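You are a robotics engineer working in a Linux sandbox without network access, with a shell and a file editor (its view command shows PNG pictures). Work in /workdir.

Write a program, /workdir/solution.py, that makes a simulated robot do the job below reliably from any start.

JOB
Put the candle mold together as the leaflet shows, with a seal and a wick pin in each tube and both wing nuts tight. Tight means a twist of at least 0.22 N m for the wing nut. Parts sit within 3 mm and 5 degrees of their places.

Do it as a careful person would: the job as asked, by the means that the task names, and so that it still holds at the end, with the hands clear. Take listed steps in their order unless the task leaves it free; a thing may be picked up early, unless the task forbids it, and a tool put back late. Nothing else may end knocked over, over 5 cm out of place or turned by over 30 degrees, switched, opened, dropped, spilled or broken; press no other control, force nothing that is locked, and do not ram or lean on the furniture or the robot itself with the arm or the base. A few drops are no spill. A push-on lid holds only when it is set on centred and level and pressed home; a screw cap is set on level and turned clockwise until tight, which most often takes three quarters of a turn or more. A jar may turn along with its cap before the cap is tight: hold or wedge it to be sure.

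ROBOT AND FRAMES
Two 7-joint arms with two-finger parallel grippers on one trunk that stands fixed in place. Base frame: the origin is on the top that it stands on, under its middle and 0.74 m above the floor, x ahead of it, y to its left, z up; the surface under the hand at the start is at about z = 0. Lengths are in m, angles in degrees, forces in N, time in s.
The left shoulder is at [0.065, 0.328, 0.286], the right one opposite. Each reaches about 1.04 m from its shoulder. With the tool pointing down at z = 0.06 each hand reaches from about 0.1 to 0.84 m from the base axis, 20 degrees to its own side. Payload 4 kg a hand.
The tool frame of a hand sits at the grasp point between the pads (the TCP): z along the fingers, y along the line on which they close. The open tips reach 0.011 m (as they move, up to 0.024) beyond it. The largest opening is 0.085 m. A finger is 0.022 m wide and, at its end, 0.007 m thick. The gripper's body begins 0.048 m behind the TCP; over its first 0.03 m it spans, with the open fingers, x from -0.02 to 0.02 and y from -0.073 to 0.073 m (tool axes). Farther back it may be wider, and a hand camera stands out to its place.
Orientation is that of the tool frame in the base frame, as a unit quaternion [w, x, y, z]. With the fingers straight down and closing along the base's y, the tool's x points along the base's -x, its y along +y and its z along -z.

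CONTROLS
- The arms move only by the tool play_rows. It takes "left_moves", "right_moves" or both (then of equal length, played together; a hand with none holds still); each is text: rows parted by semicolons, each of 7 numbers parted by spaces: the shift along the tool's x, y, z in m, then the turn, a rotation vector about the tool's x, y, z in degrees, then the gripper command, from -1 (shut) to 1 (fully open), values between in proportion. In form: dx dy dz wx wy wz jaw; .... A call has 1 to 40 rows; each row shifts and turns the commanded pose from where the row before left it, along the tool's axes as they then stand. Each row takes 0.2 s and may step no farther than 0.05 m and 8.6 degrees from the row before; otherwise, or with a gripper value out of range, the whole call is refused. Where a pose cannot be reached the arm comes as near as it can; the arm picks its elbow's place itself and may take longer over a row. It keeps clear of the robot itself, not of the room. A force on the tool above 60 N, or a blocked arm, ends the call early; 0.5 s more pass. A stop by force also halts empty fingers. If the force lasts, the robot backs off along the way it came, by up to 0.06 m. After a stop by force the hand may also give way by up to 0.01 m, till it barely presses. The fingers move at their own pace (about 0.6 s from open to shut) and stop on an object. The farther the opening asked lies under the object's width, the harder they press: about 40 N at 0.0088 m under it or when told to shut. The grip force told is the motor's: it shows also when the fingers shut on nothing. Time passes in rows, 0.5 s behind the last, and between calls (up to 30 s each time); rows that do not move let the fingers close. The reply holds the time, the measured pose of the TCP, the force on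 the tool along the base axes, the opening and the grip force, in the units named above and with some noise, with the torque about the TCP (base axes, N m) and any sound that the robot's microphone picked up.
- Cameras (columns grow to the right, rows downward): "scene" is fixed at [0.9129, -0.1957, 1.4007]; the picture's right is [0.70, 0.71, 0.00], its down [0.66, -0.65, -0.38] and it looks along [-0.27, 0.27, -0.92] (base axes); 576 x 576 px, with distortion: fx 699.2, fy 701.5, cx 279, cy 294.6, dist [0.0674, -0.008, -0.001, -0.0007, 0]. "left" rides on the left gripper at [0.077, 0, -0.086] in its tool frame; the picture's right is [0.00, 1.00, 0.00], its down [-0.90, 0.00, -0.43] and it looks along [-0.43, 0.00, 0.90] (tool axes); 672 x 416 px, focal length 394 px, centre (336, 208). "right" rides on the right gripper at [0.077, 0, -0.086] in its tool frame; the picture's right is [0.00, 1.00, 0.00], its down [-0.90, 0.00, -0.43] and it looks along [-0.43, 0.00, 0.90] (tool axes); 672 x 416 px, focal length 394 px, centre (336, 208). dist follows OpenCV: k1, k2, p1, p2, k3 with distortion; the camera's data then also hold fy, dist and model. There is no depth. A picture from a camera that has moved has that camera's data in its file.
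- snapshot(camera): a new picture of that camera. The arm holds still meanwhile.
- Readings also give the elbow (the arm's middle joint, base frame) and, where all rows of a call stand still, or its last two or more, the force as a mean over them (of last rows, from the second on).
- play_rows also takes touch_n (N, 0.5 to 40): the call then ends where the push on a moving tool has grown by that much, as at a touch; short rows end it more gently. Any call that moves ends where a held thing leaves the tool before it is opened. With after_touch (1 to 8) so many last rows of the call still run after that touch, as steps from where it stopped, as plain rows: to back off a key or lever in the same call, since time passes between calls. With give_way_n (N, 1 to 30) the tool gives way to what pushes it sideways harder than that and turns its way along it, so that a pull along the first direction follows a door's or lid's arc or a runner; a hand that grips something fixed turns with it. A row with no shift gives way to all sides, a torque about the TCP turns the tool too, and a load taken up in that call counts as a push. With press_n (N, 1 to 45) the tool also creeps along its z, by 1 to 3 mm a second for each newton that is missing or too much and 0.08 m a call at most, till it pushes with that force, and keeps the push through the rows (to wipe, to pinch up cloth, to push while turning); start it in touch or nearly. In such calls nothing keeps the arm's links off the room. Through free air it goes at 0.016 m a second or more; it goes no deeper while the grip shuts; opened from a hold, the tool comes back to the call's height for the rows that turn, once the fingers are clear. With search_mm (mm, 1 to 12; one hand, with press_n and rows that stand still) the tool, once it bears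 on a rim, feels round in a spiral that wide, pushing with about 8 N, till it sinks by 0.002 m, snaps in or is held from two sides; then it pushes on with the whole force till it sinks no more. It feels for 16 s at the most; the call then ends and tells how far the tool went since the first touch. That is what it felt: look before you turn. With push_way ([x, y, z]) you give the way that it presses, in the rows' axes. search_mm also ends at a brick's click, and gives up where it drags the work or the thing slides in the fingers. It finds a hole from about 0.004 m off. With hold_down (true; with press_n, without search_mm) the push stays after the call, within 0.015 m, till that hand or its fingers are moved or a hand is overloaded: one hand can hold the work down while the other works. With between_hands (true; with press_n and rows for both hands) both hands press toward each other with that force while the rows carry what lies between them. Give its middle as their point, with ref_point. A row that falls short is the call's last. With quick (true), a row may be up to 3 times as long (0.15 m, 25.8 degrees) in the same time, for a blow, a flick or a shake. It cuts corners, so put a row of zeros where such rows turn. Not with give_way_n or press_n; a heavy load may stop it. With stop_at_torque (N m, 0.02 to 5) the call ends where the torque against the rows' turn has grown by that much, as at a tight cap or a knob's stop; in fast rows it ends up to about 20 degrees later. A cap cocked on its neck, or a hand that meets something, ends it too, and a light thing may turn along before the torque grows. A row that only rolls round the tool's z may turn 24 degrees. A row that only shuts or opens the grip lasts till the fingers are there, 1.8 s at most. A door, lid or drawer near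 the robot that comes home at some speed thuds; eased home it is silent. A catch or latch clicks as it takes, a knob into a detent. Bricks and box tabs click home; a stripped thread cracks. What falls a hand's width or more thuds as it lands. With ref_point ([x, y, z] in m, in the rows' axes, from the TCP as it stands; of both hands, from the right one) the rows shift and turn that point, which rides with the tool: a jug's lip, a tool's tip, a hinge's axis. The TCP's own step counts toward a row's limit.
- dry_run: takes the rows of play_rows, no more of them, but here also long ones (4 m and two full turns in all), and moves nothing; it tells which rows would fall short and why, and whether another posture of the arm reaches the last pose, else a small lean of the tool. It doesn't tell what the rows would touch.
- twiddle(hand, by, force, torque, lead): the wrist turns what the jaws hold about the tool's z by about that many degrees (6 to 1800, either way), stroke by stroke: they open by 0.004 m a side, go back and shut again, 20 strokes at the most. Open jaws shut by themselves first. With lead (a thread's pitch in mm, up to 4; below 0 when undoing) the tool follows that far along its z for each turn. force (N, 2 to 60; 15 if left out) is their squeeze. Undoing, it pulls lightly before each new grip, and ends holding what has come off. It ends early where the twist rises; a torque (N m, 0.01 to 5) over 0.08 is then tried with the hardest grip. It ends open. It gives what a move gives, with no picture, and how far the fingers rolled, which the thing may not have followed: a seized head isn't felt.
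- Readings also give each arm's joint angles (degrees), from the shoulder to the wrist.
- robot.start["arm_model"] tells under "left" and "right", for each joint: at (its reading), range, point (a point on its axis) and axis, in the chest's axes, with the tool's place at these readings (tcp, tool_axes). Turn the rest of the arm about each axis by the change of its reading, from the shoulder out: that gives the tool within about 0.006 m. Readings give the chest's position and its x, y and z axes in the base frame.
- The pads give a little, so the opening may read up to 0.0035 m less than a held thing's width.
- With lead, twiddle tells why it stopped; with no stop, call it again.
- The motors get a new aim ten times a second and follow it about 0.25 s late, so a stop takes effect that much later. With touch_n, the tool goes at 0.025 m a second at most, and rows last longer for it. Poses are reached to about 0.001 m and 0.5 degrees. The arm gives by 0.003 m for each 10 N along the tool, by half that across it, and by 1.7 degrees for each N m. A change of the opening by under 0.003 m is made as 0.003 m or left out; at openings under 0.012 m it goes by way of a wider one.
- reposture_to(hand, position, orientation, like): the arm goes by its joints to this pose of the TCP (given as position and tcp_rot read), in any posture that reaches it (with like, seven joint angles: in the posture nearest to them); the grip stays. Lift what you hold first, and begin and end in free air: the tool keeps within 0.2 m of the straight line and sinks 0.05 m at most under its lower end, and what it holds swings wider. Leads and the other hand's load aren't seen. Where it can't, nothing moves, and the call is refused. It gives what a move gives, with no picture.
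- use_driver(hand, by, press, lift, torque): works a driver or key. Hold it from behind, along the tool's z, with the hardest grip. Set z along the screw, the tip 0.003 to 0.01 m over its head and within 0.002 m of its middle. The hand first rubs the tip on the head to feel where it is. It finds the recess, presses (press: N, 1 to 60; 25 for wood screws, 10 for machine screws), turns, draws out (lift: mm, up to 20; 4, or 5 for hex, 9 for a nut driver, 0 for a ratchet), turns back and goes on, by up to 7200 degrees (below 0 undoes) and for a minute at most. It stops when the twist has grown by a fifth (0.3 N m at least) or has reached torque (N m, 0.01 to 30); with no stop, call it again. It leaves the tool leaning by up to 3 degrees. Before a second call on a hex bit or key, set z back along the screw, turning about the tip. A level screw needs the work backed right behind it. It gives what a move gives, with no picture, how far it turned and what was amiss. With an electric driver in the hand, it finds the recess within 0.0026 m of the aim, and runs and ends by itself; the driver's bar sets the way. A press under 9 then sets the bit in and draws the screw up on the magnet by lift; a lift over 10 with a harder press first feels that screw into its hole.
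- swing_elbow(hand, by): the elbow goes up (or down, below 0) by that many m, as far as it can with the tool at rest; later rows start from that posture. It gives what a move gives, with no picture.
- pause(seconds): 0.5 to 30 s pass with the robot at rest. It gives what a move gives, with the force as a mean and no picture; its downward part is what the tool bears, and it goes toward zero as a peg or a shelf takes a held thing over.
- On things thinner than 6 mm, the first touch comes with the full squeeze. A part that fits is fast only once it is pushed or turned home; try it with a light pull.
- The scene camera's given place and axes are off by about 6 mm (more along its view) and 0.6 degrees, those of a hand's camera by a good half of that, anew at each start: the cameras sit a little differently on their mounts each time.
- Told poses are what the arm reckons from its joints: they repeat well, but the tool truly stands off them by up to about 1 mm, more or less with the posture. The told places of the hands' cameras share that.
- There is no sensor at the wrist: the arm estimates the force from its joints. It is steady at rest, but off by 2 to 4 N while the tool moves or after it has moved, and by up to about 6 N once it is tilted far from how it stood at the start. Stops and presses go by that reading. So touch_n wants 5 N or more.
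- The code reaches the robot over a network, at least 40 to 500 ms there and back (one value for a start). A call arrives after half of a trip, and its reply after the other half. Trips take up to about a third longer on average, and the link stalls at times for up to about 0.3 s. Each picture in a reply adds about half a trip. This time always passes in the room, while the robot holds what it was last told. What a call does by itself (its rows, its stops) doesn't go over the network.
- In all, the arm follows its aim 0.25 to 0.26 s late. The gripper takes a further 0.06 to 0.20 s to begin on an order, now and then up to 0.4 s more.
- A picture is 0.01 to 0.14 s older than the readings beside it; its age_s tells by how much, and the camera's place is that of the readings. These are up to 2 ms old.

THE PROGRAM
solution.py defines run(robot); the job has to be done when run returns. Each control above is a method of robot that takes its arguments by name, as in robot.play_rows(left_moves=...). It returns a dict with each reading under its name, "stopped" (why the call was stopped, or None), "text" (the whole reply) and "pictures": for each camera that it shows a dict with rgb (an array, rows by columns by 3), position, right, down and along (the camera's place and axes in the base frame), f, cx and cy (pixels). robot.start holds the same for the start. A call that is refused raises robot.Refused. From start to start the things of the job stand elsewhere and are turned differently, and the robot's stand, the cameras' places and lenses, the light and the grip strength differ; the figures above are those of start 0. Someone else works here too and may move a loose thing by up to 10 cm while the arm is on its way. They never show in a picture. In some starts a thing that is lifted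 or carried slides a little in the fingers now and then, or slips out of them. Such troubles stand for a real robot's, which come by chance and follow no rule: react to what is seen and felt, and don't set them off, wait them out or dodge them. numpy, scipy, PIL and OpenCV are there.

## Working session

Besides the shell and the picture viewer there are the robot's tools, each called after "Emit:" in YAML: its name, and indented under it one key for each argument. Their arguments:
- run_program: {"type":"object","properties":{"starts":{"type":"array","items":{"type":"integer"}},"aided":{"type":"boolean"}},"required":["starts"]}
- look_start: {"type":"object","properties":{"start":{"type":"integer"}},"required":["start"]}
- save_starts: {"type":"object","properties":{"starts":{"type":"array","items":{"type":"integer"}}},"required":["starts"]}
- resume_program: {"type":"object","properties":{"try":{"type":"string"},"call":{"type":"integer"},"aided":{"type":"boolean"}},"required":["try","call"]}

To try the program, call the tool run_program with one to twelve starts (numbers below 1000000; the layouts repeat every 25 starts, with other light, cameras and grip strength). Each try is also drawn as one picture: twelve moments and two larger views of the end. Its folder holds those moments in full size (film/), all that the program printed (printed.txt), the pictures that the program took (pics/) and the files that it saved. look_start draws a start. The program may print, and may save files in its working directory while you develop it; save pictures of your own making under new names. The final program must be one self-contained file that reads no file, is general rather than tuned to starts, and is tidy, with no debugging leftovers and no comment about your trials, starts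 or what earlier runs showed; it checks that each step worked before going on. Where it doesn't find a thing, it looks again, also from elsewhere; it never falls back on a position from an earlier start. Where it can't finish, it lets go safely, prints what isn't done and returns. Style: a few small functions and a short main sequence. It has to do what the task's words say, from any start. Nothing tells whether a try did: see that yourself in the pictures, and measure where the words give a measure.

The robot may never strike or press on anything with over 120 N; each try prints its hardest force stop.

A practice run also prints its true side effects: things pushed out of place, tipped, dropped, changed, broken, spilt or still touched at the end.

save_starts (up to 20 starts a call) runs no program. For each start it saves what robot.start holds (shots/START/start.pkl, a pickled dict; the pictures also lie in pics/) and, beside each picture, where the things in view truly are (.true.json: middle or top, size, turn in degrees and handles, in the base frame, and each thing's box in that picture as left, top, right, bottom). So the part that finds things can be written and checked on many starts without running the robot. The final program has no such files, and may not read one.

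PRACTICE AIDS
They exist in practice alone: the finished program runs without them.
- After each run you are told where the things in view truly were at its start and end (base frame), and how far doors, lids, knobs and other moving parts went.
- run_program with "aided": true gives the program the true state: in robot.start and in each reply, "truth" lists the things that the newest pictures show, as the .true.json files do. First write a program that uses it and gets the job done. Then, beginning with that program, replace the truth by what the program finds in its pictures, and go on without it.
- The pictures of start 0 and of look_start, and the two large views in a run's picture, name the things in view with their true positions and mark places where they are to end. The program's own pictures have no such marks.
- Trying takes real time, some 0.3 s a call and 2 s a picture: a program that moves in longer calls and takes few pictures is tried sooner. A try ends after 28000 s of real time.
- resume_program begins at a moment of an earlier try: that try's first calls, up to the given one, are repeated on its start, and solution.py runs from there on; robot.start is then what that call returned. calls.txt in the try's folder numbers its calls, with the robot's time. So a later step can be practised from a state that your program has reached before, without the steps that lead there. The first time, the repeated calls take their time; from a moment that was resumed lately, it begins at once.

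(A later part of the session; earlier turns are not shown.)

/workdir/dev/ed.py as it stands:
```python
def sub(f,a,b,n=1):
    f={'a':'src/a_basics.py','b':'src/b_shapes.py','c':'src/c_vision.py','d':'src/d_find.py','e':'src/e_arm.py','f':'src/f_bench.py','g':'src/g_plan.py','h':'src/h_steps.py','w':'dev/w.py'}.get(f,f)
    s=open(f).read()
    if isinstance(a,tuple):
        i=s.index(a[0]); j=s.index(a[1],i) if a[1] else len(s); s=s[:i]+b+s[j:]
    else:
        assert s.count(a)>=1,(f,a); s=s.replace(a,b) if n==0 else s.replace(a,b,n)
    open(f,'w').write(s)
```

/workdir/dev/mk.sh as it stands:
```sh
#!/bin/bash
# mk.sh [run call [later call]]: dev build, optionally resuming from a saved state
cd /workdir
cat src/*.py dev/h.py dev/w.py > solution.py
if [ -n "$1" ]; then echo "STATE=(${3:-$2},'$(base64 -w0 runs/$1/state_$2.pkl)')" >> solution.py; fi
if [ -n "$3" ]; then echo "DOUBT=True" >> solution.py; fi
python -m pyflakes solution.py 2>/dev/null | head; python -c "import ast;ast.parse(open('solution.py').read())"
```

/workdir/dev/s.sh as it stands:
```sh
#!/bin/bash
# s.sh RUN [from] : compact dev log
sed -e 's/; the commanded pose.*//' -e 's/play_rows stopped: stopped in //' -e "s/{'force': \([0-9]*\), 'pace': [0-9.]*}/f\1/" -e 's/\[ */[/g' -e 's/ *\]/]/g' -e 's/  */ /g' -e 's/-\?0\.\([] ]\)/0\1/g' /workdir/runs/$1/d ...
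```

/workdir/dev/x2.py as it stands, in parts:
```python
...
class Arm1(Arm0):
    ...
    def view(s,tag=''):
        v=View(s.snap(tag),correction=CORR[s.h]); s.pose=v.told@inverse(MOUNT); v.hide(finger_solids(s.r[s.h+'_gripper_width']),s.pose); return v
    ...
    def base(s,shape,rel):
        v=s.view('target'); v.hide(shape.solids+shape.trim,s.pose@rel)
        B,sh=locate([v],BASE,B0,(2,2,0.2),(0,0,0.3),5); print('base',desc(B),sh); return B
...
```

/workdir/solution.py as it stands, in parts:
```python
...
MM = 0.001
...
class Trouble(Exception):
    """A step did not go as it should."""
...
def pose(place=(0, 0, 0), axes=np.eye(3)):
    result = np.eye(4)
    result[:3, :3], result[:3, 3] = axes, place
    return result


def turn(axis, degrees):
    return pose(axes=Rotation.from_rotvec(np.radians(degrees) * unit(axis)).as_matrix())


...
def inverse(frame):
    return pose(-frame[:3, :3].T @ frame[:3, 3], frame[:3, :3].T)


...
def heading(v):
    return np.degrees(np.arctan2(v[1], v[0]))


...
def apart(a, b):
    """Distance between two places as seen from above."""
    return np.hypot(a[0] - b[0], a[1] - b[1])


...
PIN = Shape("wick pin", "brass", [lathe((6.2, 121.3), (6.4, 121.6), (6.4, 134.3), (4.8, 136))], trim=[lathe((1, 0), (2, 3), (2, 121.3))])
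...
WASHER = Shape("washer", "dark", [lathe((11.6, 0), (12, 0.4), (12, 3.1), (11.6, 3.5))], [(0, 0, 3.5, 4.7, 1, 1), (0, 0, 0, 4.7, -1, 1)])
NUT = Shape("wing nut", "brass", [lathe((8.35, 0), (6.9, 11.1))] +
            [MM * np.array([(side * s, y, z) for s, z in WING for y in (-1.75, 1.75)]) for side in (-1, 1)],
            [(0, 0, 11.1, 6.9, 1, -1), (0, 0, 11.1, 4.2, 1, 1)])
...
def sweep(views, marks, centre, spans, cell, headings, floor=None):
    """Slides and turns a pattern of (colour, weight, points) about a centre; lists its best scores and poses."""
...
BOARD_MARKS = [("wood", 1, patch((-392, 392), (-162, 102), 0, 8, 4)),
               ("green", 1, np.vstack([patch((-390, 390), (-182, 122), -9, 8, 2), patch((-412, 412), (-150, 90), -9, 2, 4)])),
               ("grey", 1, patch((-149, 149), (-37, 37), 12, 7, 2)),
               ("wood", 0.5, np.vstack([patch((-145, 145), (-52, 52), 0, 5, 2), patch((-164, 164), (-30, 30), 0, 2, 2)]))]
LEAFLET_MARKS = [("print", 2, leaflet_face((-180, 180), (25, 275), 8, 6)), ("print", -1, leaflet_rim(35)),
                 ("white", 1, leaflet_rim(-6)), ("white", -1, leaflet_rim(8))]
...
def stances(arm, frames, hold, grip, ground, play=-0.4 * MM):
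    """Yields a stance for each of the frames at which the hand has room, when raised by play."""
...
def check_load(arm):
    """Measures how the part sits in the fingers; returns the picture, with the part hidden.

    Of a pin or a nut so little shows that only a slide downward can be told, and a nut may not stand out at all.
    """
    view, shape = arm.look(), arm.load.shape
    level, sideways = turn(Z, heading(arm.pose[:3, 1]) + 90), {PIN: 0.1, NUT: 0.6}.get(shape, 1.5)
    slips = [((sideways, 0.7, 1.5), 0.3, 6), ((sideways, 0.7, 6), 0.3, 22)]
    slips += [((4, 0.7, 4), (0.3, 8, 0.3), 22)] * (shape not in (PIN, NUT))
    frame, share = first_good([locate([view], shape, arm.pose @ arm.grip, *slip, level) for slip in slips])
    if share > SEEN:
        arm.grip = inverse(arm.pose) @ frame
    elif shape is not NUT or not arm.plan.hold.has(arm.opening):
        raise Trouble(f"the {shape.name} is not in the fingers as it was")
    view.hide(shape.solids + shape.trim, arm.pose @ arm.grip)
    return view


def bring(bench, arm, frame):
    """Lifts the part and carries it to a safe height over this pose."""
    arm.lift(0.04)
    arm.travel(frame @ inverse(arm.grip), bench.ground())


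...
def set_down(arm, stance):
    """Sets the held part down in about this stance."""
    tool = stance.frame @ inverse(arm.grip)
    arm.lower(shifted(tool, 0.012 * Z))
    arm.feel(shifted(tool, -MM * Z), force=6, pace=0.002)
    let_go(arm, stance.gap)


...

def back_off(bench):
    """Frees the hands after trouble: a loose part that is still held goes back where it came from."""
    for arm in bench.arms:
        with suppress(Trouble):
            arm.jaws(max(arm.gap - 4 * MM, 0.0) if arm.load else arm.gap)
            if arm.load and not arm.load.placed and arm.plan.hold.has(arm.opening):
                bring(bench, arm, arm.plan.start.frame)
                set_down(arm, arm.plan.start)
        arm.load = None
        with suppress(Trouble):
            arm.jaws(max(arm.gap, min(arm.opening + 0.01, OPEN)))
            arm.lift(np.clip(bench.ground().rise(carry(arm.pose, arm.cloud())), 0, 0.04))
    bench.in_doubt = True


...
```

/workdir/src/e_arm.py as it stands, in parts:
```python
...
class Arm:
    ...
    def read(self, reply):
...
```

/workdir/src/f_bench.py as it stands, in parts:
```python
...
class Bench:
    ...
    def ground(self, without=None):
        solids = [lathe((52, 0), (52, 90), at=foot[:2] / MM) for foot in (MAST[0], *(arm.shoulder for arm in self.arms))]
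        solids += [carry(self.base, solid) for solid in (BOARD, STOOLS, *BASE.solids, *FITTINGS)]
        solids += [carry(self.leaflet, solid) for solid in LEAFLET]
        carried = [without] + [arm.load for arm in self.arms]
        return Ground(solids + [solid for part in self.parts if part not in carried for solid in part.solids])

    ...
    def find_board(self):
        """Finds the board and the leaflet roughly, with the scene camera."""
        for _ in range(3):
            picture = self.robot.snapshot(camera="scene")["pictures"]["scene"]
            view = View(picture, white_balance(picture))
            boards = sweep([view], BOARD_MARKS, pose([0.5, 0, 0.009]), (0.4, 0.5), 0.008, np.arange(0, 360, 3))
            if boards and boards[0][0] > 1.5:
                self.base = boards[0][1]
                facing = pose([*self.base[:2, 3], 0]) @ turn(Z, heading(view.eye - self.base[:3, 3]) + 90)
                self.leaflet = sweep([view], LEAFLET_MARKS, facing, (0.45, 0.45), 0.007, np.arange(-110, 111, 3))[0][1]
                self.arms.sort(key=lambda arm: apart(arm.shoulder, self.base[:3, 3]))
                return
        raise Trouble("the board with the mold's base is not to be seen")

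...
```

```bash
cd /workdir && PYTHONPATH=dev python - <<'E'
from ed import sub
sub('h','{PIN: 0.1, NUT: 0.6}.get(shape, 1.5)','{PIN: 0.1, WASHER: 0.3, NUT: 0.6}.get(shape, 1.5)')
sub('h','''def back_off(bench):''','''def put_back(bench, arm):
    """Returns the held part to where it came from; where the hand cannot make up for a slip, it goes as it came."""
    plan = arm.plan
    if not any(stances(arm, [plan.start.frame], plan.hold, inverse(arm.grip), bench.ground(), 4 * MM)):
        arm.grip = inverse(plan.grip)
    bring(bench, arm, plan.start.frame)
    set_down(arm, plan.start)


def back_off(bench):''')
sub('h','''                bring(bench, arm, arm.plan.start.frame)
                set_down(arm, arm.plan.start)
''','''                put_back(bench, arm)
''')
sub('h','''"""Frees the hands after trouble: a loose part that is still held goes back where it came from."""''','''"""Frees the hands after trouble; a loose part that is still held is put back first."""''')
sub('f',('            boards = sweep([view], BOARD_MARKS','        raise Trouble("the board with'),'''            for score, base in sweep([view], BOARD_MARKS, pose([0.5, 0, 0.009]), (0.4, 0.5), 0.008, np.arange(0, 360, 3))[:1]:
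                facing = pose([*base[:2, 3], 0]) @ turn(Z, heading(view.eye - base[:3, 3]) + 90)
                leaflets = sweep([view], LEAFLET_MARKS, facing, (0.45, 0.45), 0.007, np.arange(-110, 111, 3))
                if score > 1.5 and leaflets:
                    self.base, self.leaflet = base, leaflets[0][1]
                    self.arms.sort(key=lambda arm: apart(arm.shoulder, base[:3, 3]))
                    return
''')
E
sed -n '/def find_board/,/def calibrate/p' src/f_bench.py; dev/mk.sh; echo "LIMIT=12" >> solution.py; mkdir -p bak/src_8; cp src/*.py bak/src_8
```

```text
    def find_board(self):
        """Finds the board and the leaflet roughly, with the scene camera."""
        for _ in range(3):
            picture = self.robot.snapshot(camera="scene")["pictures"]["scene"]
            view = View(picture, white_balance(picture))
            for score, base in sweep([view], BOARD_MARKS, pose([0.5, 0, 0.009]), (0.4, 0.5), 0.008, np.arange(0, 360, 3))[:1]:
                facing = pose([*base[:2, 3], 0]) @ turn(Z, heading(view.eye - base[:3, 3]) + 90)
                leaflets = sweep([view], LEAFLET_MARKS, facing, (0.45, 0.45), 0.007, np.arange(-110, 111, 3))
                if score > 1.5 and leaflets:
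                    self.base, self.leaflet = base, leaflets[0][1]
                    self.arms.sort(key=lambda arm: apart(arm.shoulder, base[:3, 3]))
                    return
        raise Trouble("the board with the mold's base is not to be seen")

    def calibrate(self, arm, views):
```

Emit:
run_program:
  starts: [100,101,103,106,109,111,113,114,115,116,119,121]

```text
start 100: the program ran to its end; ended at 2082 s after 889 calls; force stops 0; side effects: none; picture: runs/039_start100/film.png
truly, at the start (base frame, m): mold tube middle [0.356, 0.04, 0.059], turned 52.0 degrees; rubber seal middle [0.437, -0.082, 0.018], turned 9.0 degrees; wick pin middle [0.424, -0.01, 0.077], turned 52.0 degrees; mold tube middle [0.226, -0.064, 0.059], turned -116.0 degrees; rubber seal middle [0.328, -0.023, 0.018], turned -26.0 degrees; wick pin middle [0.376, -0.076, 0.077], turned 52.0 degrees; mold tube middle [0.742, 0.578, 0.05], turned 23.0 degrees; rubber seal middle [0.751, 0.129, 0.009], turned -163.0 degrees; wick pin middle [0.686, 0.33, 0.077], turned 52.0 degrees; mold tube middle [0.738, 0.474, 0.059], turned -59.0 degrees; rubber seal middle [0.614, 0.523, 0.014], turned 70.0 degrees; wick pin middle [0.734, 0.392, 0.077], turned 52.0 degrees; pouring pan middle [0.602, 0.121, 0.025], turned 52.0 degrees; fiber washer middle [0.362, -0.148, 0.021], turned 52.0 degrees; fiber washer middle [0.803, 0.422, 0.021], turned 52.0 degrees; wing nut middle [0.287, -0.194, 0.007], turned 175.0 degrees
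truly, at the end (base frame, m): mold tube middle [0.494, 0.169, 0.076], turned 97.0 degrees; rubber seal middle [0.459, 0.123, 0.032], turned 80.0 degrees; wick pin middle [0.496, 0.168, 0.091], turned 68.0 degrees; mold tube middle [0.458, 0.122, 0.076], turned -132.0 degrees; wick pin middle [0.46, 0.122, 0.091], turned 81.0 degrees; mold tube middle [0.566, 0.26, 0.076], turned 20.0 degrees; wick pin middle [0.531, 0.216, 0.091], turned 37.0 degrees; mold tube middle [0.53, 0.215, 0.076], turned -46.0 degrees; wick pin middle [0.567, 0.26, 0.091], turned 37.0 degrees; pouring pan middle [0.512, 0.191, 0.134], turned 52.0 degrees; fiber washer middle [0.428, 0.082, 0.132], turned -5.0 degrees; fiber washer middle [0.597, 0.301, 0.132], turned 96.0 degrees; wing nut middle [0.427, 0.083, 0.145], turned -89.0 degrees; wing nut middle [0.596, 0.301, 0.145], turned -72.0 degrees
The mold is together and both wing nuts are tight.

start 101: the program ran to its end; ended at 2180 s after 1103 calls; force stops 0; side effects: none; picture: runs/039_start101/film.png
truly, at the start (base frame, m): mold tube middle [0.299, -0.023, 0.059], turned 54.0 degrees; rubber seal middle [0.243, -0.078, 0.018], turned -49.0 degrees; wick pin middle [0.368, -0.071, 0.077], turned 54.0 degrees; mold tube middle [0.144, -0.223, 0.05], turned 157.0 degrees; rubber seal middle [0.37, -0.17, 0.018], turned -139.0 degrees; wick pin middle [0.322, -0.139, 0.077], turned 54.0 degrees; mold tube middle [0.76, 0.278, 0.059], turned 52.0 degrees; rubber seal middle [0.864, 0.289, 0.009], turned -19.0 degrees; wick pin middle [0.619, 0.278, 0.077], turned 54.0 degrees; mold tube middle [0.607, 0.501, 0.059], turned 99.0 degrees; rubber seal middle [0.672, 0.123, 0.013], turned 139.0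 degrees; wick pin middle [0.664, 0.342, 0.077], turned 54.0 degrees; pouring pan middle [0.542, 0.067, 0.025], turned 54.0 degrees; fiber washer middle [0.311, -0.211, 0.021], turned 54.0 degrees; fiber washer middle [0.732, 0.373, 0.021], turned 54.0 degrees; wing nut middle [0.184, -0.11, 0.015], turned -56.0 degrees
truly, at the end (base frame, m): mold tube middle [0.399, 0.062, 0.076], turned 111.0 degrees; wick pin middle [0.431, 0.107, 0.091], turned 68.0 degrees; mold tube middle [0.466, 0.156, 0.076], turned 155.0 degrees; rubber seal middle [0.466, 0.156, 0.032], turned -33.0 degrees; wick pin middle [0.466, 0.154, 0.091], turned 98.0 degrees; mold tube middle [0.5, 0.203, 0.076], turned 86.0 degrees; rubber seal middle [0.5, 0.204, 0.032], turned 46.0 degrees; wick pin middle [0.4, 0.063, 0.091], turned 25.0 degrees; mold tube middle [0.432, 0.109, 0.076], turned -7.0 degrees; wick pin middle [0.502, 0.205, 0.091], turned 42.0 degrees; pouring pan middle [0.449, 0.133, 0.134], turned 54.0 degrees; fiber washer middle [0.368, 0.022, 0.132], turned -4.0 degrees; fiber washer middle [0.529, 0.245, 0.132], turned 80.0 degrees; wing nut middle [0.368, 0.021, 0.145], turned 75.0 degrees; wing nut middle [0.529, 0.245, 0.145], turned -76.0 degrees
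Trying again: the fingers did not get hold of the wing nut.
Trying again: the left arm was stopped: stopped in row 1 (left hand): the held thing left the tool; the commanded pose is now the measured one.
Trying again: the wing nut is not where it was.
The mold is together and both wing nuts are tight.

start 103: the program ran to its end; ended at 1915 s after 936 calls; force stops 0; side effects: none; picture: runs/039_start103/film.png
truly, at the start (base frame, m): mold tube middle [0.386, -0.089, 0.059], turned 175.0 degrees; rubber seal middle [0.339, -0.204, 0.018], turned -79.0 degrees; wick pin middle [0.366, -0.033, 0.077], turned 47.0 degrees; mold tube middle [0.229, 0.014, 0.059], turned -45.0 degrees; rubber seal middle [0.208, -0.116, 0.018], turned 71.0 degrees; wick pin middle [0.311, -0.094, 0.077], turned 47.0 degrees; mold tube middle [0.616, -0.008, 0.05], turned 83.0 degrees; rubber seal middle [0.824, 0.226, 0.009], turned 143.0 degrees; wick pin middle [0.66, 0.28, 0.077], turned 47.0 degrees; mold tube middle [0.75, 0.303, 0.059], turned -171.0 degrees; rubber seal middle [0.714, 0.123, 0.009], turned 21.0 degrees; wick pin middle [0.713, 0.337, 0.077], turned 47.0 degrees; pouring pan middle [0.556, 0.081, 0.025], turned 47.0 degrees; fiber washer middle [0.291, -0.164, 0.021], turned 47.0 degrees; fiber washer middle [0.785, 0.36, 0.021], turned 47.0 degrees; wing nut middle [0.234, -0.214, 0.007], turned -55.0 degrees
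truly, at the end (base frame, m): mold tube middle [0.494, 0.18, 0.076], turned -110.0 degrees; wick pin middle [0.493, 0.178, 0.091], turned 78.0 degrees; mold tube middle [0.414, 0.096, 0.076], turned 20.0 degrees; rubber seal middle [0.454, 0.138, 0.032], turned 161.0 degrees; wick pin middle [0.414, 0.094, 0.091], turned 74.0 degrees; mold tube middle [0.454, 0.138, 0.076], turned 125.0 degrees; wick pin middle [0.454, 0.136, 0.091], turned 18.0 degrees; mold tube middle [0.533, 0.223, 0.076], turned -155.0 degrees; wick pin middle [0.535, 0.222, 0.091], turned 31.0 degrees; pouring pan middle [0.474, 0.159, 0.134], turned 47.0 degrees; fiber washer middle [0.379, 0.058, 0.132], turned 155.0 degrees; fiber washer middle [0.568, 0.259, 0.132], turned 93.0 degrees; wing nut middle [0.568, 0.26, 0.145], turned -78.0 degrees; wing nut middle [0.379, 0.059, 0.145], turned -108.0 degrees
The mold is together and both wing nuts are tight.

start 106: the program ran to its end; ended at 2481 s after 1056 calls; force stops 0; side effects: none; picture: runs/039_start106/film.png
truly, at the start (base frame, m): mold tube middle [0.161, -0.075, 0.059], turned -56.0 degrees; rubber seal middle [0.38, -0.122, 0.018], turned 39.0 degrees; wick pin middle [0.334, -0.062, 0.077], turned 39.0 degrees; mold tube middle [0.223, -0.016, 0.059], turned -132.0 degrees; rubber seal middle [0.318, -0.172, 0.018], turned 39.0 degrees; wick pin middle [0.272, -0.115, 0.077], turned 39.0 degrees; mold tube middle [0.894, 0.167, 0.02], turned 38.0 degrees; rubber seal middle [0.765, 0.203, 0.018], turned -100.0 degrees; wick pin middle [0.669, 0.208, 0.077], turned 39.0 degrees; mold tube middle [0.656, -0.032, 0.05], turned 100.0 degrees; rubber seal middle [0.566, -0.056, 0.009], turned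 83.0 degrees; wick pin middle [0.729, 0.257, 0.077], turned 39.0 degrees; pouring pan middle [0.538, 0.025, 0.025], turned 39.0 degrees; fiber washer middle [0.242, -0.181, 0.021], turned 39.0 degrees; fiber washer middle [0.803, 0.27, 0.021], turned 39.0 degrees; wing nut middle [0.126, -0.136, 0.007], turned -142.0 degrees
truly, at the end (base frame, m): mold tube middle [0.444, 0.096, 0.076], turned 9.0 degrees; wick pin middle [0.446, 0.095, 0.091], turned 55.0 degrees; mold tube middle [0.399, 0.06, 0.076], turned -96.0 degrees; wick pin middle [0.398, 0.058, 0.091], turned 68.0 degrees; mold tube middle [0.535, 0.169, 0.076], turned -179.0 degrees; rubber seal middle [0.535, 0.169, 0.032], turned -67.0 degrees; wick pin middle [0.49, 0.131, 0.091], turned 23.0 degrees; mold tube middle [0.49, 0.133, 0.076], turned 135.0 degrees; wick pin middle [0.536, 0.168, 0.091], turned 40.0 degrees; pouring pan middle [0.466, 0.115, 0.134], turned 39.0 degrees; fiber washer middle [0.358, 0.029, 0.132], turned 131.0 degrees; fiber washer middle [0.574, 0.201, 0.132], turned 86.0 degrees; wing nut middle [0.574, 0.201, 0.145], turned -71.0 degrees; wing nut middle [0.359, 0.028, 0.145], turned 71.0 degrees
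Trying again: the fingers did not get hold of the wing nut.
Trying again: the left arm was stopped: stopped in row 4 (left hand): the held thing left the tool; the commanded pose is now the measured one.
Trying again: the left arm was stopped: stopped in row 4 (left hand): the held thing left the tool; the commanded pose is now the measured one.
The mold is together and both wing nuts are tight.

start 109: the program ran to its end; ended at 1807 s after 918 calls; force stops 0; side effects: none; picture: runs/039_start109/film.png
truly, at the start (base frame, m): mold tube middle [0.305, -0.389, 0.05], turned 158.0 degrees; rubber seal middle [0.556, -0.245, 0.018], turned -79.0 degrees; wick pin middle [0.459, -0.145, 0.077], turned 81.0 degrees; mold tube middle [0.357, -0.191, 0.059], turned -108.0 degrees; rubber seal middle [0.483, -0.378, 0.009], turned 176.0 degrees; wick pin middle [0.449, -0.226, 0.077], turned 81.0 degrees; mold tube middle [0.699, 0.182, 0.05], turned 53.0 degrees; wick pin middle [0.524, 0.28, 0.077], turned 81.0 degrees; mold tube middle [0.703, 0.271, 0.05], turned 103.0 degrees; rubber seal middle [0.44, 0.473, 0.018], turned 1.0 degrees; wick pin middle [0.536, 0.358, 0.077], turned 81.0 degrees; pouring pan middle [0.551, 0.057, 0.025], turned 81.0 degrees; fiber washer middle [0.472, -0.295, 0.021], turned 81.0 degrees; fiber washer middle [0.582, 0.417, 0.021], turned 81.0 degrees; wing nut middle [0.346, -0.26, 0.015], turned -164.0 degrees; wing nut middle [0.47, 0.284, 0.015], turned 136.0 degrees
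truly, at the end (base frame, m): mold tube middle [0.452, 0.161, 0.076], turned -75.0 degrees; wick pin middle [0.442, 0.104, 0.091], turned 112.0 degrees; mold tube middle [0.426, -0.012, 0.076], turned -99.0 degrees; wick pin middle [0.451, 0.162, 0.091], turned 111.0 degrees; mold tube middle [0.434, 0.045, 0.076], turned 8.0 degrees; wick pin middle [0.436, 0.045, 0.091], turned 44.0 degrees; mold tube middle [0.443, 0.103, 0.076], turned 58.0 degrees; wick pin middle [0.426, -0.014, 0.091], turned 40.0 degrees; pouring pan middle [0.438, 0.075, 0.134], turned 81.0 degrees; fiber washer middle [0.459, 0.211, 0.132], turned 38.0 degrees; fiber washer middle [0.417, -0.062, 0.132], turned -9.0 degrees; wing nut middle [0.417, -0.062, 0.145], turned 68.0 degrees; wing nut middle [0.459, 0.211, 0.145], turned 97.0 degrees
The mold is together and both wing nuts are tight.

start 111: the program ran to its end; ended at 2039 s after 1019 calls; force stops 0; side effects: none; picture: runs/039_start111/film.png
truly, at the start (base frame, m): mold tube middle [0.206, -0.03, 0.059], turned 89.0 degrees; rubber seal middle [0.46, -0.06, 0.018], turned -136.0 degrees; wick pin middle [0.414, -0.007, 0.077], turned 49.0 degrees; mold tube middle [0.37, -0.273, 0.019], turned 174.0 degrees; rubber seal middle [0.417, -0.118, 0.018], turned 49.0 degrees; wick pin middle [0.362, -0.07, 0.077], turned 49.0 degrees; mold tube middle [0.717, 0.482, 0.059], turned 41.0 degrees; rubber seal middle [0.601, -0.058, 0.009], turned -59.0 degrees; wick pin middle [0.697, 0.316, 0.077], turned 49.0 degrees; mold tube middle [0.82, 0.485, 0.05], turned 99.0 degrees; rubber seal middle [0.929, 0.318, 0.009], turned -17.0 degrees; wick pin middle [0.748, 0.375, 0.077], turned 49.0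 degrees; pouring pan middle [0.6, 0.113, 0.025], turned 49.0 degrees; fiber washer middle [0.344, -0.141, 0.021], turned 49.0 degrees; fiber washer middle [0.819, 0.4, 0.021], turned 49.0 degrees; wing nut middle [0.269, -0.118, 0.015], turned 171.0 degrees
truly, at the end (base frame, m): mold tube middle [0.455, 0.123, 0.076], turned 144.0 degrees; wick pin middle [0.453, 0.123, 0.091], turned 67.0 degrees; mold tube middle [0.571, 0.254, 0.076], turned 129.0 degrees; rubber seal middle [0.455, 0.123, 0.032], turned 120.0 degrees; wick pin middle [0.494, 0.165, 0.091], turned 79.0 degrees; mold tube middle [0.494, 0.167, 0.076], turned -60.0 degrees; rubber seal middle [0.494, 0.166, 0.032], turned -8.0 degrees; wick pin middle [0.533, 0.208, 0.091], turned 31.0 degrees; mold tube middle [0.533, 0.21, 0.076], turned 123.0 degrees; wick pin middle [0.57, 0.252, 0.091], turned 37.0 degrees; pouring pan middle [0.513, 0.189, 0.134], turned 48.0 degrees; fiber washer middle [0.421, 0.085, 0.132], turned -8.0 degrees; fiber washer middle [0.604, 0.292, 0.132], turned 93.0 degrees; wing nut middle [0.421, 0.085, 0.145], turned -93.0 degrees; wing nut middle [0.604, 0.292, 0.145], turned -74.0 degrees
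Trying again: the wing nut is not where it was.
The mold is together and both wing nuts are tight.

start 113: the simulator could not run this start; take another

start 114: the program ran to its end; ended at 1797 s after 925 calls; force stops 0; side effects: none; picture: runs/039_start114/film.png
truly, at the start (base frame, m): mold tube middle [0.264, -0.081, 0.059], turned 84.0 degrees; wick pin middle [0.369, -0.055, 0.077], turned 48.0 degrees; mold tube middle [0.383, -0.156, 0.059], turned -173.0 degrees; wick pin middle [0.315, -0.117, 0.077], turned 48.0 degrees; mold tube middle [0.868, 0.231, 0.019], turned 50.0 degrees; rubber seal middle [0.619, 0.34, 0.018], turned -169.0 degrees; wick pin middle [0.656, 0.265, 0.077], turned 48.0 degrees; mold tube middle [0.573, 0.408, 0.059], turned -51.0 degrees; rubber seal middle [0.599, -0.034, 0.009], turned 46.0 degrees; wick pin middle [0.708, 0.323, 0.077], turned 48.0 degrees; pouring pan middle [0.556, 0.063, 0.025], turned 48.0 degrees; fiber washer middle [0.297, -0.187, 0.021], turned 48.0 degrees; fiber washer middle [0.779, 0.347, 0.021], turned 48.0 degrees; wing nut middle [0.348, -0.24, 0.016], turned -94.0 degrees; wing nut middle [0.752, 0.408, 0.015], turned -88.0 degrees; candle mold leaflet middle [0.284, 0.281, 0.133], turned 47.0 degrees
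truly, at the end (base frame, m): mold tube middle [0.452, 0.119, 0.076], turned 65.0 degrees; wick pin middle [0.492, 0.161, 0.091], turned 79.0 degrees; mold tube middle [0.413, 0.076, 0.076], turned 176.0 degrees; rubber seal middle [0.414, 0.076, 0.032], turned -68.0 degrees; wick pin middle [0.413, 0.075, 0.091], turned 64.0 degrees; mold tube middle [0.53, 0.205, 0.076], turned 38.0 degrees; wick pin middle [0.454, 0.118, 0.091], turned 34.0 degrees; mold tube middle [0.491, 0.162, 0.076], turned -50.0 degrees; wick pin middle [0.528, 0.206, 0.091], turned 34.0 degrees; pouring pan middle [0.473, 0.14, 0.134], turned 48.0 degrees; fiber washer middle [0.379, 0.038, 0.132], turned 2.0 degrees; fiber washer middle [0.564, 0.243, 0.132], turned 95.0 degrees; wing nut middle [0.379, 0.038, 0.145], turned -104.0 degrees; wing nut middle [0.564, 0.243, 0.145], turned -80.0 degrees
The mold is together and both wing nuts are tight.

start 115: the program ran to its end; ended at 2038 s after 945 calls; force stops 0; side effects: none; picture: runs/039_start115/film.png
truly, at the start (base frame, m): mold tube middle [0.239, -0.048, 0.059], turned -89.0 degrees; rubber seal middle [0.064, -0.155, 0.009], turned -69.0 degrees; wick pin middle [0.289, -0.089, 0.077], turned 44.0 degrees; mold tube middle [0.171, -0.084, 0.059], turned 44.0 degrees; rubber seal middle [0.114, -0.219, 0.009], turned -15.0 degrees; wick pin middle [0.231, -0.147, 0.077], turned 44.0 degrees; mold tube middle [0.512, 0.306, 0.059], turned -179.0 degrees; rubber seal middle [0.732, 0.15, 0.013], turned 119.0 degrees; wick pin middle [0.599, 0.208, 0.077], turned 44.0 degrees; mold tube middle [0.492, 0.417, 0.019], turned 43.0 degrees; rubber seal middle [0.805, 0.185, 0.009], turned 139.0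 degrees; wick pin middle [0.656, 0.262, 0.077], turned 44.0 degrees; pouring pan middle [0.503, 0.014, 0.025], turned -122.0 degrees; fiber washer middle [0.207, -0.216, 0.021], turned 44.0 degrees; fiber washer middle [0.728, 0.281, 0.021], turned 44.0 degrees; wing nut middle [0.286, -0.2, 0.015], turned 87.0 degrees
truly, at the end (base frame, m): mold tube middle [0.385, 0.078, 0.076], turned -127.0 degrees; wick pin middle [0.344, 0.039, 0.091], turned 58.0 degrees; mold tube middle [0.427, 0.118, 0.076], turned 27.0 degrees; rubber seal middle [0.427, 0.118, 0.032], turned -49.0 degrees; wick pin middle [0.469, 0.159, 0.091], turned 101.0 degrees; mold tube middle [0.343, 0.038, 0.076], turned -179.0 degrees; wick pin middle [0.385, 0.08, 0.091], turned 27.0 degrees; mold tube middle [0.469, 0.157, 0.076], turned -106.0 degrees; wick pin middle [0.43, 0.115, 0.091], turned 17.0 degrees; pouring pan middle [0.407, 0.098, 0.134], turned 43.0 degrees; fiber washer middle [0.306, 0.003, 0.132], turned -14.0 degrees; fiber washer middle [0.506, 0.193, 0.132], turned 17.0 degrees; wing nut middle [0.506, 0.193, 0.145], turned -83.0 degrees; wing nut middle [0.306, 0.003, 0.145], turned 68.0 degrees
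The mold is together and both wing nuts are tight.

start 116: the program ran to its end; ended at 2442 s after 1084 calls; force stops 0; side effects: none; picture: runs/039_start116/film.png
truly, at the start (base frame, m): mold tube middle [0.538, -0.173, 0.059], turned 89.0 degrees; rubber seal middle [0.489, -0.244, 0.018], turned 92.0 degrees; wick pin middle [0.449, -0.152, 0.077], turned 76.0 degrees; mold tube middle [0.498, -0.388, 0.05], turned -22.0 degrees; rubber seal middle [0.325, -0.301, 0.018], turned 158.0 degrees; wick pin middle [0.431, -0.232, 0.077], turned 76.0 degrees; mold tube middle [0.67, 0.045, 0.05], turned -12.0 degrees; rubber seal middle [0.495, 0.325, 0.018], turned -170.0 degrees; wick pin middle [0.552, 0.265, 0.077], turned 76.0 degrees; mold tube middle [0.717, 0.259, 0.05], turned -46.0 degrees; rubber seal middle [0.687, 0.114, 0.009], turned -14.0 degrees; wick pin middle [0.571, 0.341, 0.077], turned 76.0 degrees; pouring pan middle [0.55, 0.047, 0.025], turned -99.0 degrees; fiber washer middle [0.447, -0.303, 0.021], turned 76.0 degrees; fiber washer middle [0.622, 0.395, 0.021], turned 76.0 degrees; wing nut middle [0.355, -0.37, 0.007], turned 111.0 degrees
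truly, at the end (base frame, m): mold tube middle [0.455, 0.096, 0.076], turned 62.0 degrees; wick pin middle [0.442, 0.041, 0.091], turned 77.0 degrees; mold tube middle [0.469, 0.153, 0.076], turned 97.0 degrees; wick pin middle [0.468, 0.154, 0.091], turned 106.0 degrees; mold tube middle [0.441, 0.04, 0.076], turned -59.0 degrees; rubber seal middle [0.455, 0.096, 0.032], turned -21.0 degrees; wick pin middle [0.457, 0.096, 0.091], turned 62.0 degrees; mold tube middle [0.426, -0.017, 0.076], turned 166.0 degrees; rubber seal middle [0.441, 0.04, 0.032], turned -13.0 degrees; wick pin middle [0.428, -0.017, 0.091], turned 31.0 degrees; pouring pan middle [0.448, 0.068, 0.134], turned -104.0 degrees; fiber washer middle [0.481, 0.202, 0.132], turned 30.0 degrees; fiber washer middle [0.413, -0.066, 0.132], turned -31.0 degrees; wing nut middle [0.414, -0.066, 0.145], turned -112.0 degrees; wing nut middle [0.481, 0.202, 0.145], turned 103.0 degrees
Trying again: the wick pin is not in the fingers as it was.
Trying again: the wick pin is not in the fingers as it was.
Trying again: the fingers did not get hold of the wing nut.
The mold is together and both wing nuts are tight.

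start 119: the program ran to its end; ended at 2032 s after 966 calls; force stops 0; side effects: none; picture: runs/039_start119/film.png
truly, at the start (base frame, m): mold tube middle [0.308, -0.059, 0.059], turned 168.0 degrees; rubber seal middle [0.194, -0.094, 0.018], turned -112.0 degrees; wick pin middle [0.36, -0.085, 0.077], turned 54.0 degrees; mold tube middle [0.386, -0.194, 0.059], turned 166.0 degrees; rubber seal middle [0.144, -0.171, 0.015], turned 70.0 degrees; wick pin middle [0.314, -0.152, 0.077], turned 54.0 degrees; mold tube middle [0.766, 0.416, 0.05], turned -159.0 degrees; rubber seal middle [0.699, 0.229, 0.018], turned 69.0 degrees; wick pin middle [0.61, 0.265, 0.077], turned 54.0 degrees; mold tube middle [0.596, 0.481, 0.059], turned -175.0 degrees; rubber seal middle [0.765, 0.177, 0.009], turned -155.0 degrees; wick pin middle [0.655, 0.329, 0.077], turned 54.0 degrees; pouring pan middle [0.546, 0.056, 0.025], turned -116.0 degrees; fiber washer middle [0.303, -0.224, 0.021], turned 54.0 degrees; fiber washer middle [0.723, 0.361, 0.021], turned 54.0 degrees; wing nut middle [0.251, -0.128, 0.015], turned -155.0 degrees
truly, at the end (base frame, m): mold tube middle [0.39, 0.05, 0.076], turned -146.0 degrees; wick pin middle [0.426, 0.096, 0.091], turned 72.0 degrees; mold tube middle [0.424, 0.097, 0.076], turned 138.0 degrees; wick pin middle [0.46, 0.145, 0.091], turned 98.0 degrees; mold tube middle [0.492, 0.191, 0.076], turned -143.0 degrees; wick pin middle [0.391, 0.05, 0.091], turned 25.0 degrees; mold tube middle [0.458, 0.144, 0.076], turned 170.0 degrees; wick pin middle [0.491, 0.189, 0.091], turned 39.0 degrees; pouring pan middle [0.442, 0.12, 0.134], turned 54.0 degrees; fiber washer middle [0.361, 0.008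, 0.132], turned -1.0 degrees; fiber washer middle [0.522, 0.232, 0.132], turned 94.0 degrees; wing nut middle [0.36, 0.009, 0.145], turned -108.0 degrees; wing nut middle [0.522, 0.232, 0.145], turned -77.0 degrees
The mold is together and both wing nuts are tight.

start 121: the program ran to its end; ended at 2113 s after 956 calls; force stops 0; side effects: none; picture: runs/039_start121/film.png
truly, at the start (base frame, m): mold tube middle [0.203, -0.257, 0.019], turned -48.0 degrees; wick pin middle [0.355, -0.061, 0.077], turned 42.0 degrees; mold tube middle [0.112, -0.145, 0.05], turned -149.0 degrees; rubber seal middle [0.343, -0.225, 0.018], turned 7.0 degrees; wick pin middle [0.295, -0.117, 0.077], turned 42.0 degrees; mold tube middle [0.621, 0.383, 0.059], turned 11.0 degrees; rubber seal middle [0.752, 0.077, 0.009], turned -14.0 degrees; wick pin middle [0.676, 0.224, 0.077], turned 42.0 degrees; mold tube middle [0.786, 0.364, 0.059], turned 138.0 degrees; rubber seal middle [0.722, 0.403, 0.018], turned -149.0 degrees; wick pin middle [0.735, 0.277, 0.077], turned 42.0 degrees; pouring pan middle [0.555, 0.035, 0.025], turned 42.0 degrees; fiber washer middle [0.269, -0.185, 0.021], turned 42.0 degrees; fiber washer middle [0.808, 0.293, 0.021], turned 42.0 degrees; wing nut middle [0.862, 0.212, 0.007], turned -3.0 degrees; candle mold leaflet middle [0.284, 0.272, 0.133], turned 44.0 degrees
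truly, at the end (base frame, m): mold tube middle [0.544, 0.179, 0.076], turned 129.0 degrees; wick pin middle [0.459, 0.101, 0.091], turned 57.0 degrees; mold tube middle [0.457, 0.102, 0.076], turned -78.0 degrees; wick pin middle [0.416, 0.063, 0.091], turned 72.0 degrees; mold tube middle [0.415, 0.064, 0.076], turned -2.0 degrees; rubber seal middle [0.544, 0.179, 0.032], turned 19.0 degrees; wick pin middle [0.502, 0.141, 0.091], turned 26.0 degrees; mold tube middle [0.502, 0.14, 0.076], turned 156.0 degrees; rubber seal middle [0.501, 0.14, 0.032], turned -148.0 degrees; wick pin middle [0.544, 0.177, 0.091], turned 26.0 degrees; pouring pan middle [0.48, 0.122, 0.134], turned 42.0 degrees; fiber washer middle [0.376, 0.03, 0.132], turned 134.0 degrees; fiber washer middle [0.582, 0.213, 0.132], turned 80.0 degrees; wing nut middle [0.376, 0.03, 0.145], turned -110.0 degrees; wing nut middle [0.583, 0.213, 0.145], turned -76.0 degrees
Trying again: the fingers did not get hold of the wing nut.
The mold is together and both wing nuts are tight.
```

```bash
cd /workdir; cat > tmp/ss.py <<'E'
import re,sys,glob
for d in sorted(sum((glob.glob('runs/'+a) for a in sys.argv[1:]),[])):
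    T=open(d+'/dev.txt').read(); out=d[5:]
    for sec in re.split(r'(?=#\d+ \S+ =====)',T):
        if m:=re.match(r'#\d+ \S+ ===== (\d+) straighten',sec):
            out+=(' ||' if m[1] in('17','30','34','38') else ' |')+' '.join(re.findall(r'tilt (\S+?)/',sec)) if 'tilt' in sec else (' ||' if m[1] in('17','30','34','38') else ' |')+str(sec.count('fit_in_place'))+'T'*sec.count('straighten TROUBLE')
    print(out)
E
python tmp/ss.py '038*' '039*'; for r in 101 106 111 116 121; do echo == $r; dev/s.sh 039_start$r | grep -B4 "TROUBLE" | grep -v "install TROUBLE" | cut -c1-150; done
```

```text
038_start102 ||3 |2 |2 |2 ||2 |2 |2 |2 ||1 |1 |1 |1
038_start104 ||2 |3 |2 |3 ||2 |4 |2 |3 ||2 |1 |1 |1
038_start105 ||2 |2 |2 |2 ||2 |2 |4 |2 ||1 |1 |1 |1
038_start107 ||2 |2 |2 |2 ||2 |4 |2 |2 ||1 |4 |1 |1
038_start108 ||2 |2 |2 |2 ||2 |2 |4 |2 ||1 |1 |1 |1
038_start110 ||2 |2 |2 |2 ||2 |2 |2 |2 ||1 |1 |1 |1
038_start117 ||3 |2 |3 |1 ||2 |4 |2 |2 ||2 |1 |4 |1
038_start122 ||3 |2 |2 |2 ||2 |2 |2 |2 ||3 |2 |4 |2
039_start100 ||2 |2 |1 |2 ||2 |2 |2 |2 ||1 |1 |1 |1
039_start101 ||2 |2 |2 |2 ||2 |2 |2 |4 ||3 |4 |4 |1
039_start103 ||2 |2 |2 |2 ||2 |2 |2 |4 ||4 |3 |1 |2
039_start106 ||2 |2 |2 |2 ||2 |2 |2 |2 ||1 |1 |1 |1
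039_start109 ||2 |2 |2 |4 ||2 |2 |2 |3 ||1 |2 |1 |1
039_start111 ||3 |2 |2 |3 ||2 |4 |4 |2 ||3 |1 |1 |1
039_start114 ||3 |2 |3 |4 ||3 |2 |2 |3 ||1 |1 |1 |1
039_start115 ||2 |2 |1 |2 ||2 |3 |3 |2 ||4 |4 |3 |2
039_start116 ||2 |2 |3 |2 ||2 |2 |4 |2 ||1 |1 |1 |1
039_start119 ||4 |2 |2 |2 ||2 |4 |2 |2 ||3 |4 |2 |3
039_start121 ||2 |2 |3 |2 ||2 |2 |2 |2 ||1 |1 |1 |1
== 101
#479 942s inspect n2 [0.89, 0.9] 0.90 moved d [-0.1 -0.3 0.1] r [0.9 -0.5 0.7] 
#479 942s choose s6/d1.3 wing nut DOWN36 l e2.1 (3.1/16 2.0/16) a92 lean 23>55 roll -71>67 at [0.184 -0.111 0.015]
#483 952s inspect n1 [0.7] 0.70 moved d [0.5 0.8 0.1] r [0 -0.7 -3.] 
#486 957s feel f6 above 7.2 xy [0.3 -0.3] F [-0.5 1. 0.5] touch
#488 960s grasp TROUBLE the fingers did not get hold of the wing nut
--
#535 1034s choose s-6/d1.3 wing nut DOWN37 l e2.8 (3.1/16 2.1/16) a83 lean 15>46 roll 97>80 at [0.183 -0.102 0.016]
#539 1044s inspect n1 [0.85] 0.86 moved d [-0.2 -0.4 -0.1] r [0 0.2 -2.3] 
#542 1050s feel f6 above 5.9 xy [0.1 -0.8] F [-2.1 0.2 2.8] touch
 #544 row 1 (left hand): the held thing left the tool
#544 1053s grasp TROUBLE the left arm was stopped: stopped in row 1 (left hand): the held thing left the tool
--
#603 1164s feel f6 above 1.7 xy [-0.1 -0.1] F [-0.2 0.5 3.8] 
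#605 1166s set_down 
#612 1176s inspect n2 [0.2, 0.83] 0.65 moved d [6.2 6.5 0] r [0 0 176.3] 
#612 1176s choose s0/d4.8 wing nut direct l e7.1 (3.7/16 3.4/16) a0 lean 0>0 roll -29>-81 at [0.565 0.061 0.02]
#616 1187s inspect TROUBLE the wing nut is not where it was
#616 1187s grasp TROUBLE the wing nut is not where it was
== 106
#490 1146s inspect n2 [0.71, 0.91] 0.90 moved d [-4.2 -0.4 2.5] r [16. -1.2 0.7] 
#490 1146s choose s6/d1.3 wing nut DOWN37 l e1.9 (2.8/16 2.0/16) a92 lean 23>55 roll -120>66 at [0.547 0.01 0.016]
#495 1163s inspect n1 [0.69] 0.69 moved d [-0.1 -0.7 0.1] r [0 -0.6 -4.2] 
#498 1170s feel f6 above 7.0 xy [1.3 -2.] F [-0.2 -0.9 0.6] touch
#500 1174s grasp TROUBLE the fingers did not get hold of the wing nut
--
#548 1268s inspect n1 [0.92] 0.92 moved d [-0.4 -0.4 0] r [-0.1 -0.5 -1.2] 
#551 1276s feel f6 above 3.7 xy [0.7 -2.] F [-0.3 1.5 6.6] 
#553 1279s grasp width 36.3 tool err d [1.7 0.1 -1.7] r [-0.1 0.1 -0.2]
 #554 row 4 (left hand): the held thing left the tool
--
#730 1712s inspect n1 [0.87] 0.92 moved d [0.2 0 0.5] r [0.1 -0.3 1.6] 
#733 1719s feel f6 above 3.6 xy [0.4 -0.7] F [-0.9 0.6 6.6] 
#735 1722s grasp width 20.5 tool err d [-0.6 -0.3 -3.3] r [0 -0.1 -0.1]
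 #737 row 4 (left hand): the held thing left the tool
#737 1726s travel TROUBLE the left arm was stopped: stopped in row 4 (left hand): the held thing left the tool
== 111
#533 1060s feel f6 above 1.4 xy [-0.2 -0.4] F [-4. 0.8 6.2] 
#535 1063s set_down 
#541 1071s inspect n2 [0.22, 0.72] 0.53 moved d [1.3 -6.6 0] r [0 0 0.3] 
#541 1071s choose s0/d4.8 wing nut direct l e7.0 (3.6/16 3.4/16) a0 lean 0>0 roll 45>83 at [0.617 0.093 0.02]
#545 1092s inspect TROUBLE the wing nut is not where it was
#545 1092s grasp TROUBLE the wing nut is not where it was
== 116
#245 592s choose s0/d7.3 wick pin direct l e6.1 (3.6/16 3.5/16) a15 lean 14>15 roll -2>-6 at [0.431 -0.232 0.077]
#249 599s inspect n2 [0.88, 0.88] 0.88 moved d [0 0 0] r [0.2 -0.2 0] 
#252 605s inspect n1 [0.69] 0.69 moved d [0 0 0] r [0.1 0.1 0] 
#254 609s grasp width 12.7 tool err d [0.2 0 0.1] r [-0.2 0.3 -0.5]
#257 615s check_load TROUBLE the wick pin is not in the fingers as it was
--
#302 695s recognise 14 views: seal 0 wick pin 1 tube 4 pan 1 washer 2 wing nut 2
#306 721s inspect n2 [0.85, 0.85] 0.83 moved d [0 0 0] r [0 -0.1 0] 
#309 727s inspect n1 [0.7] 0.70 moved d [0 0 0] r [-0.1 -0.1 0] 
#311 731s grasp width 12.7 tool err d [-0.1 0 -0.2] r [0 0.1 -0.2]
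#314 737s check_load TROUBLE the wick pin is not in the fingers as it was
--
#754 1714s inspect n2 [0.75, 0.66] 0.70 moved d [-0.9 0.3 0.4] r [1.8 -0.4 -0.9] 
#754 1714s choose s6/d1.3 wing nut DOWN29 l e3.0 (3.0/16 2.5/16) a85 lean 15>55 roll 116>-70 at [0.578 0.035 0.016]
#758 1725s inspect n1 [0.56] 0.56 moved d [0.4 0 -0.4] r [-1.4 2.5 -1.6] 
#761 1732s feel f6 above 5.0 xy [-0.1 -0.1] F [0.1 -0.4 2.5] touch
#763 1735s grasp TROUBLE the fingers did not get hold of the wing nut
== 121
#641 1426s inspect n2 [0.82, 0.91] 0.91 moved d [-4.4 -0.3 0] r [2.9 -11.8 -0.8] 
#641 1426s choose s-7/d1.3 wing nut DOWN37 l e3.0 (3.3/16 2.1/16) a83 lean 15>46 roll 47>80 at [0.564 0.022 0.016]
#644 1436s inspect n1 [0.8] 0.86 moved d [0.1 -0.1 0.8] r [0.5 -0.9 3.2] 
#647 1442s feel f6 above 6.1 xy [0.2 -0.5] F [0.2 -1.6 2.6] touch
#649 1449s grasp TROUBLE the fingers did not get hold of the wing nut
```

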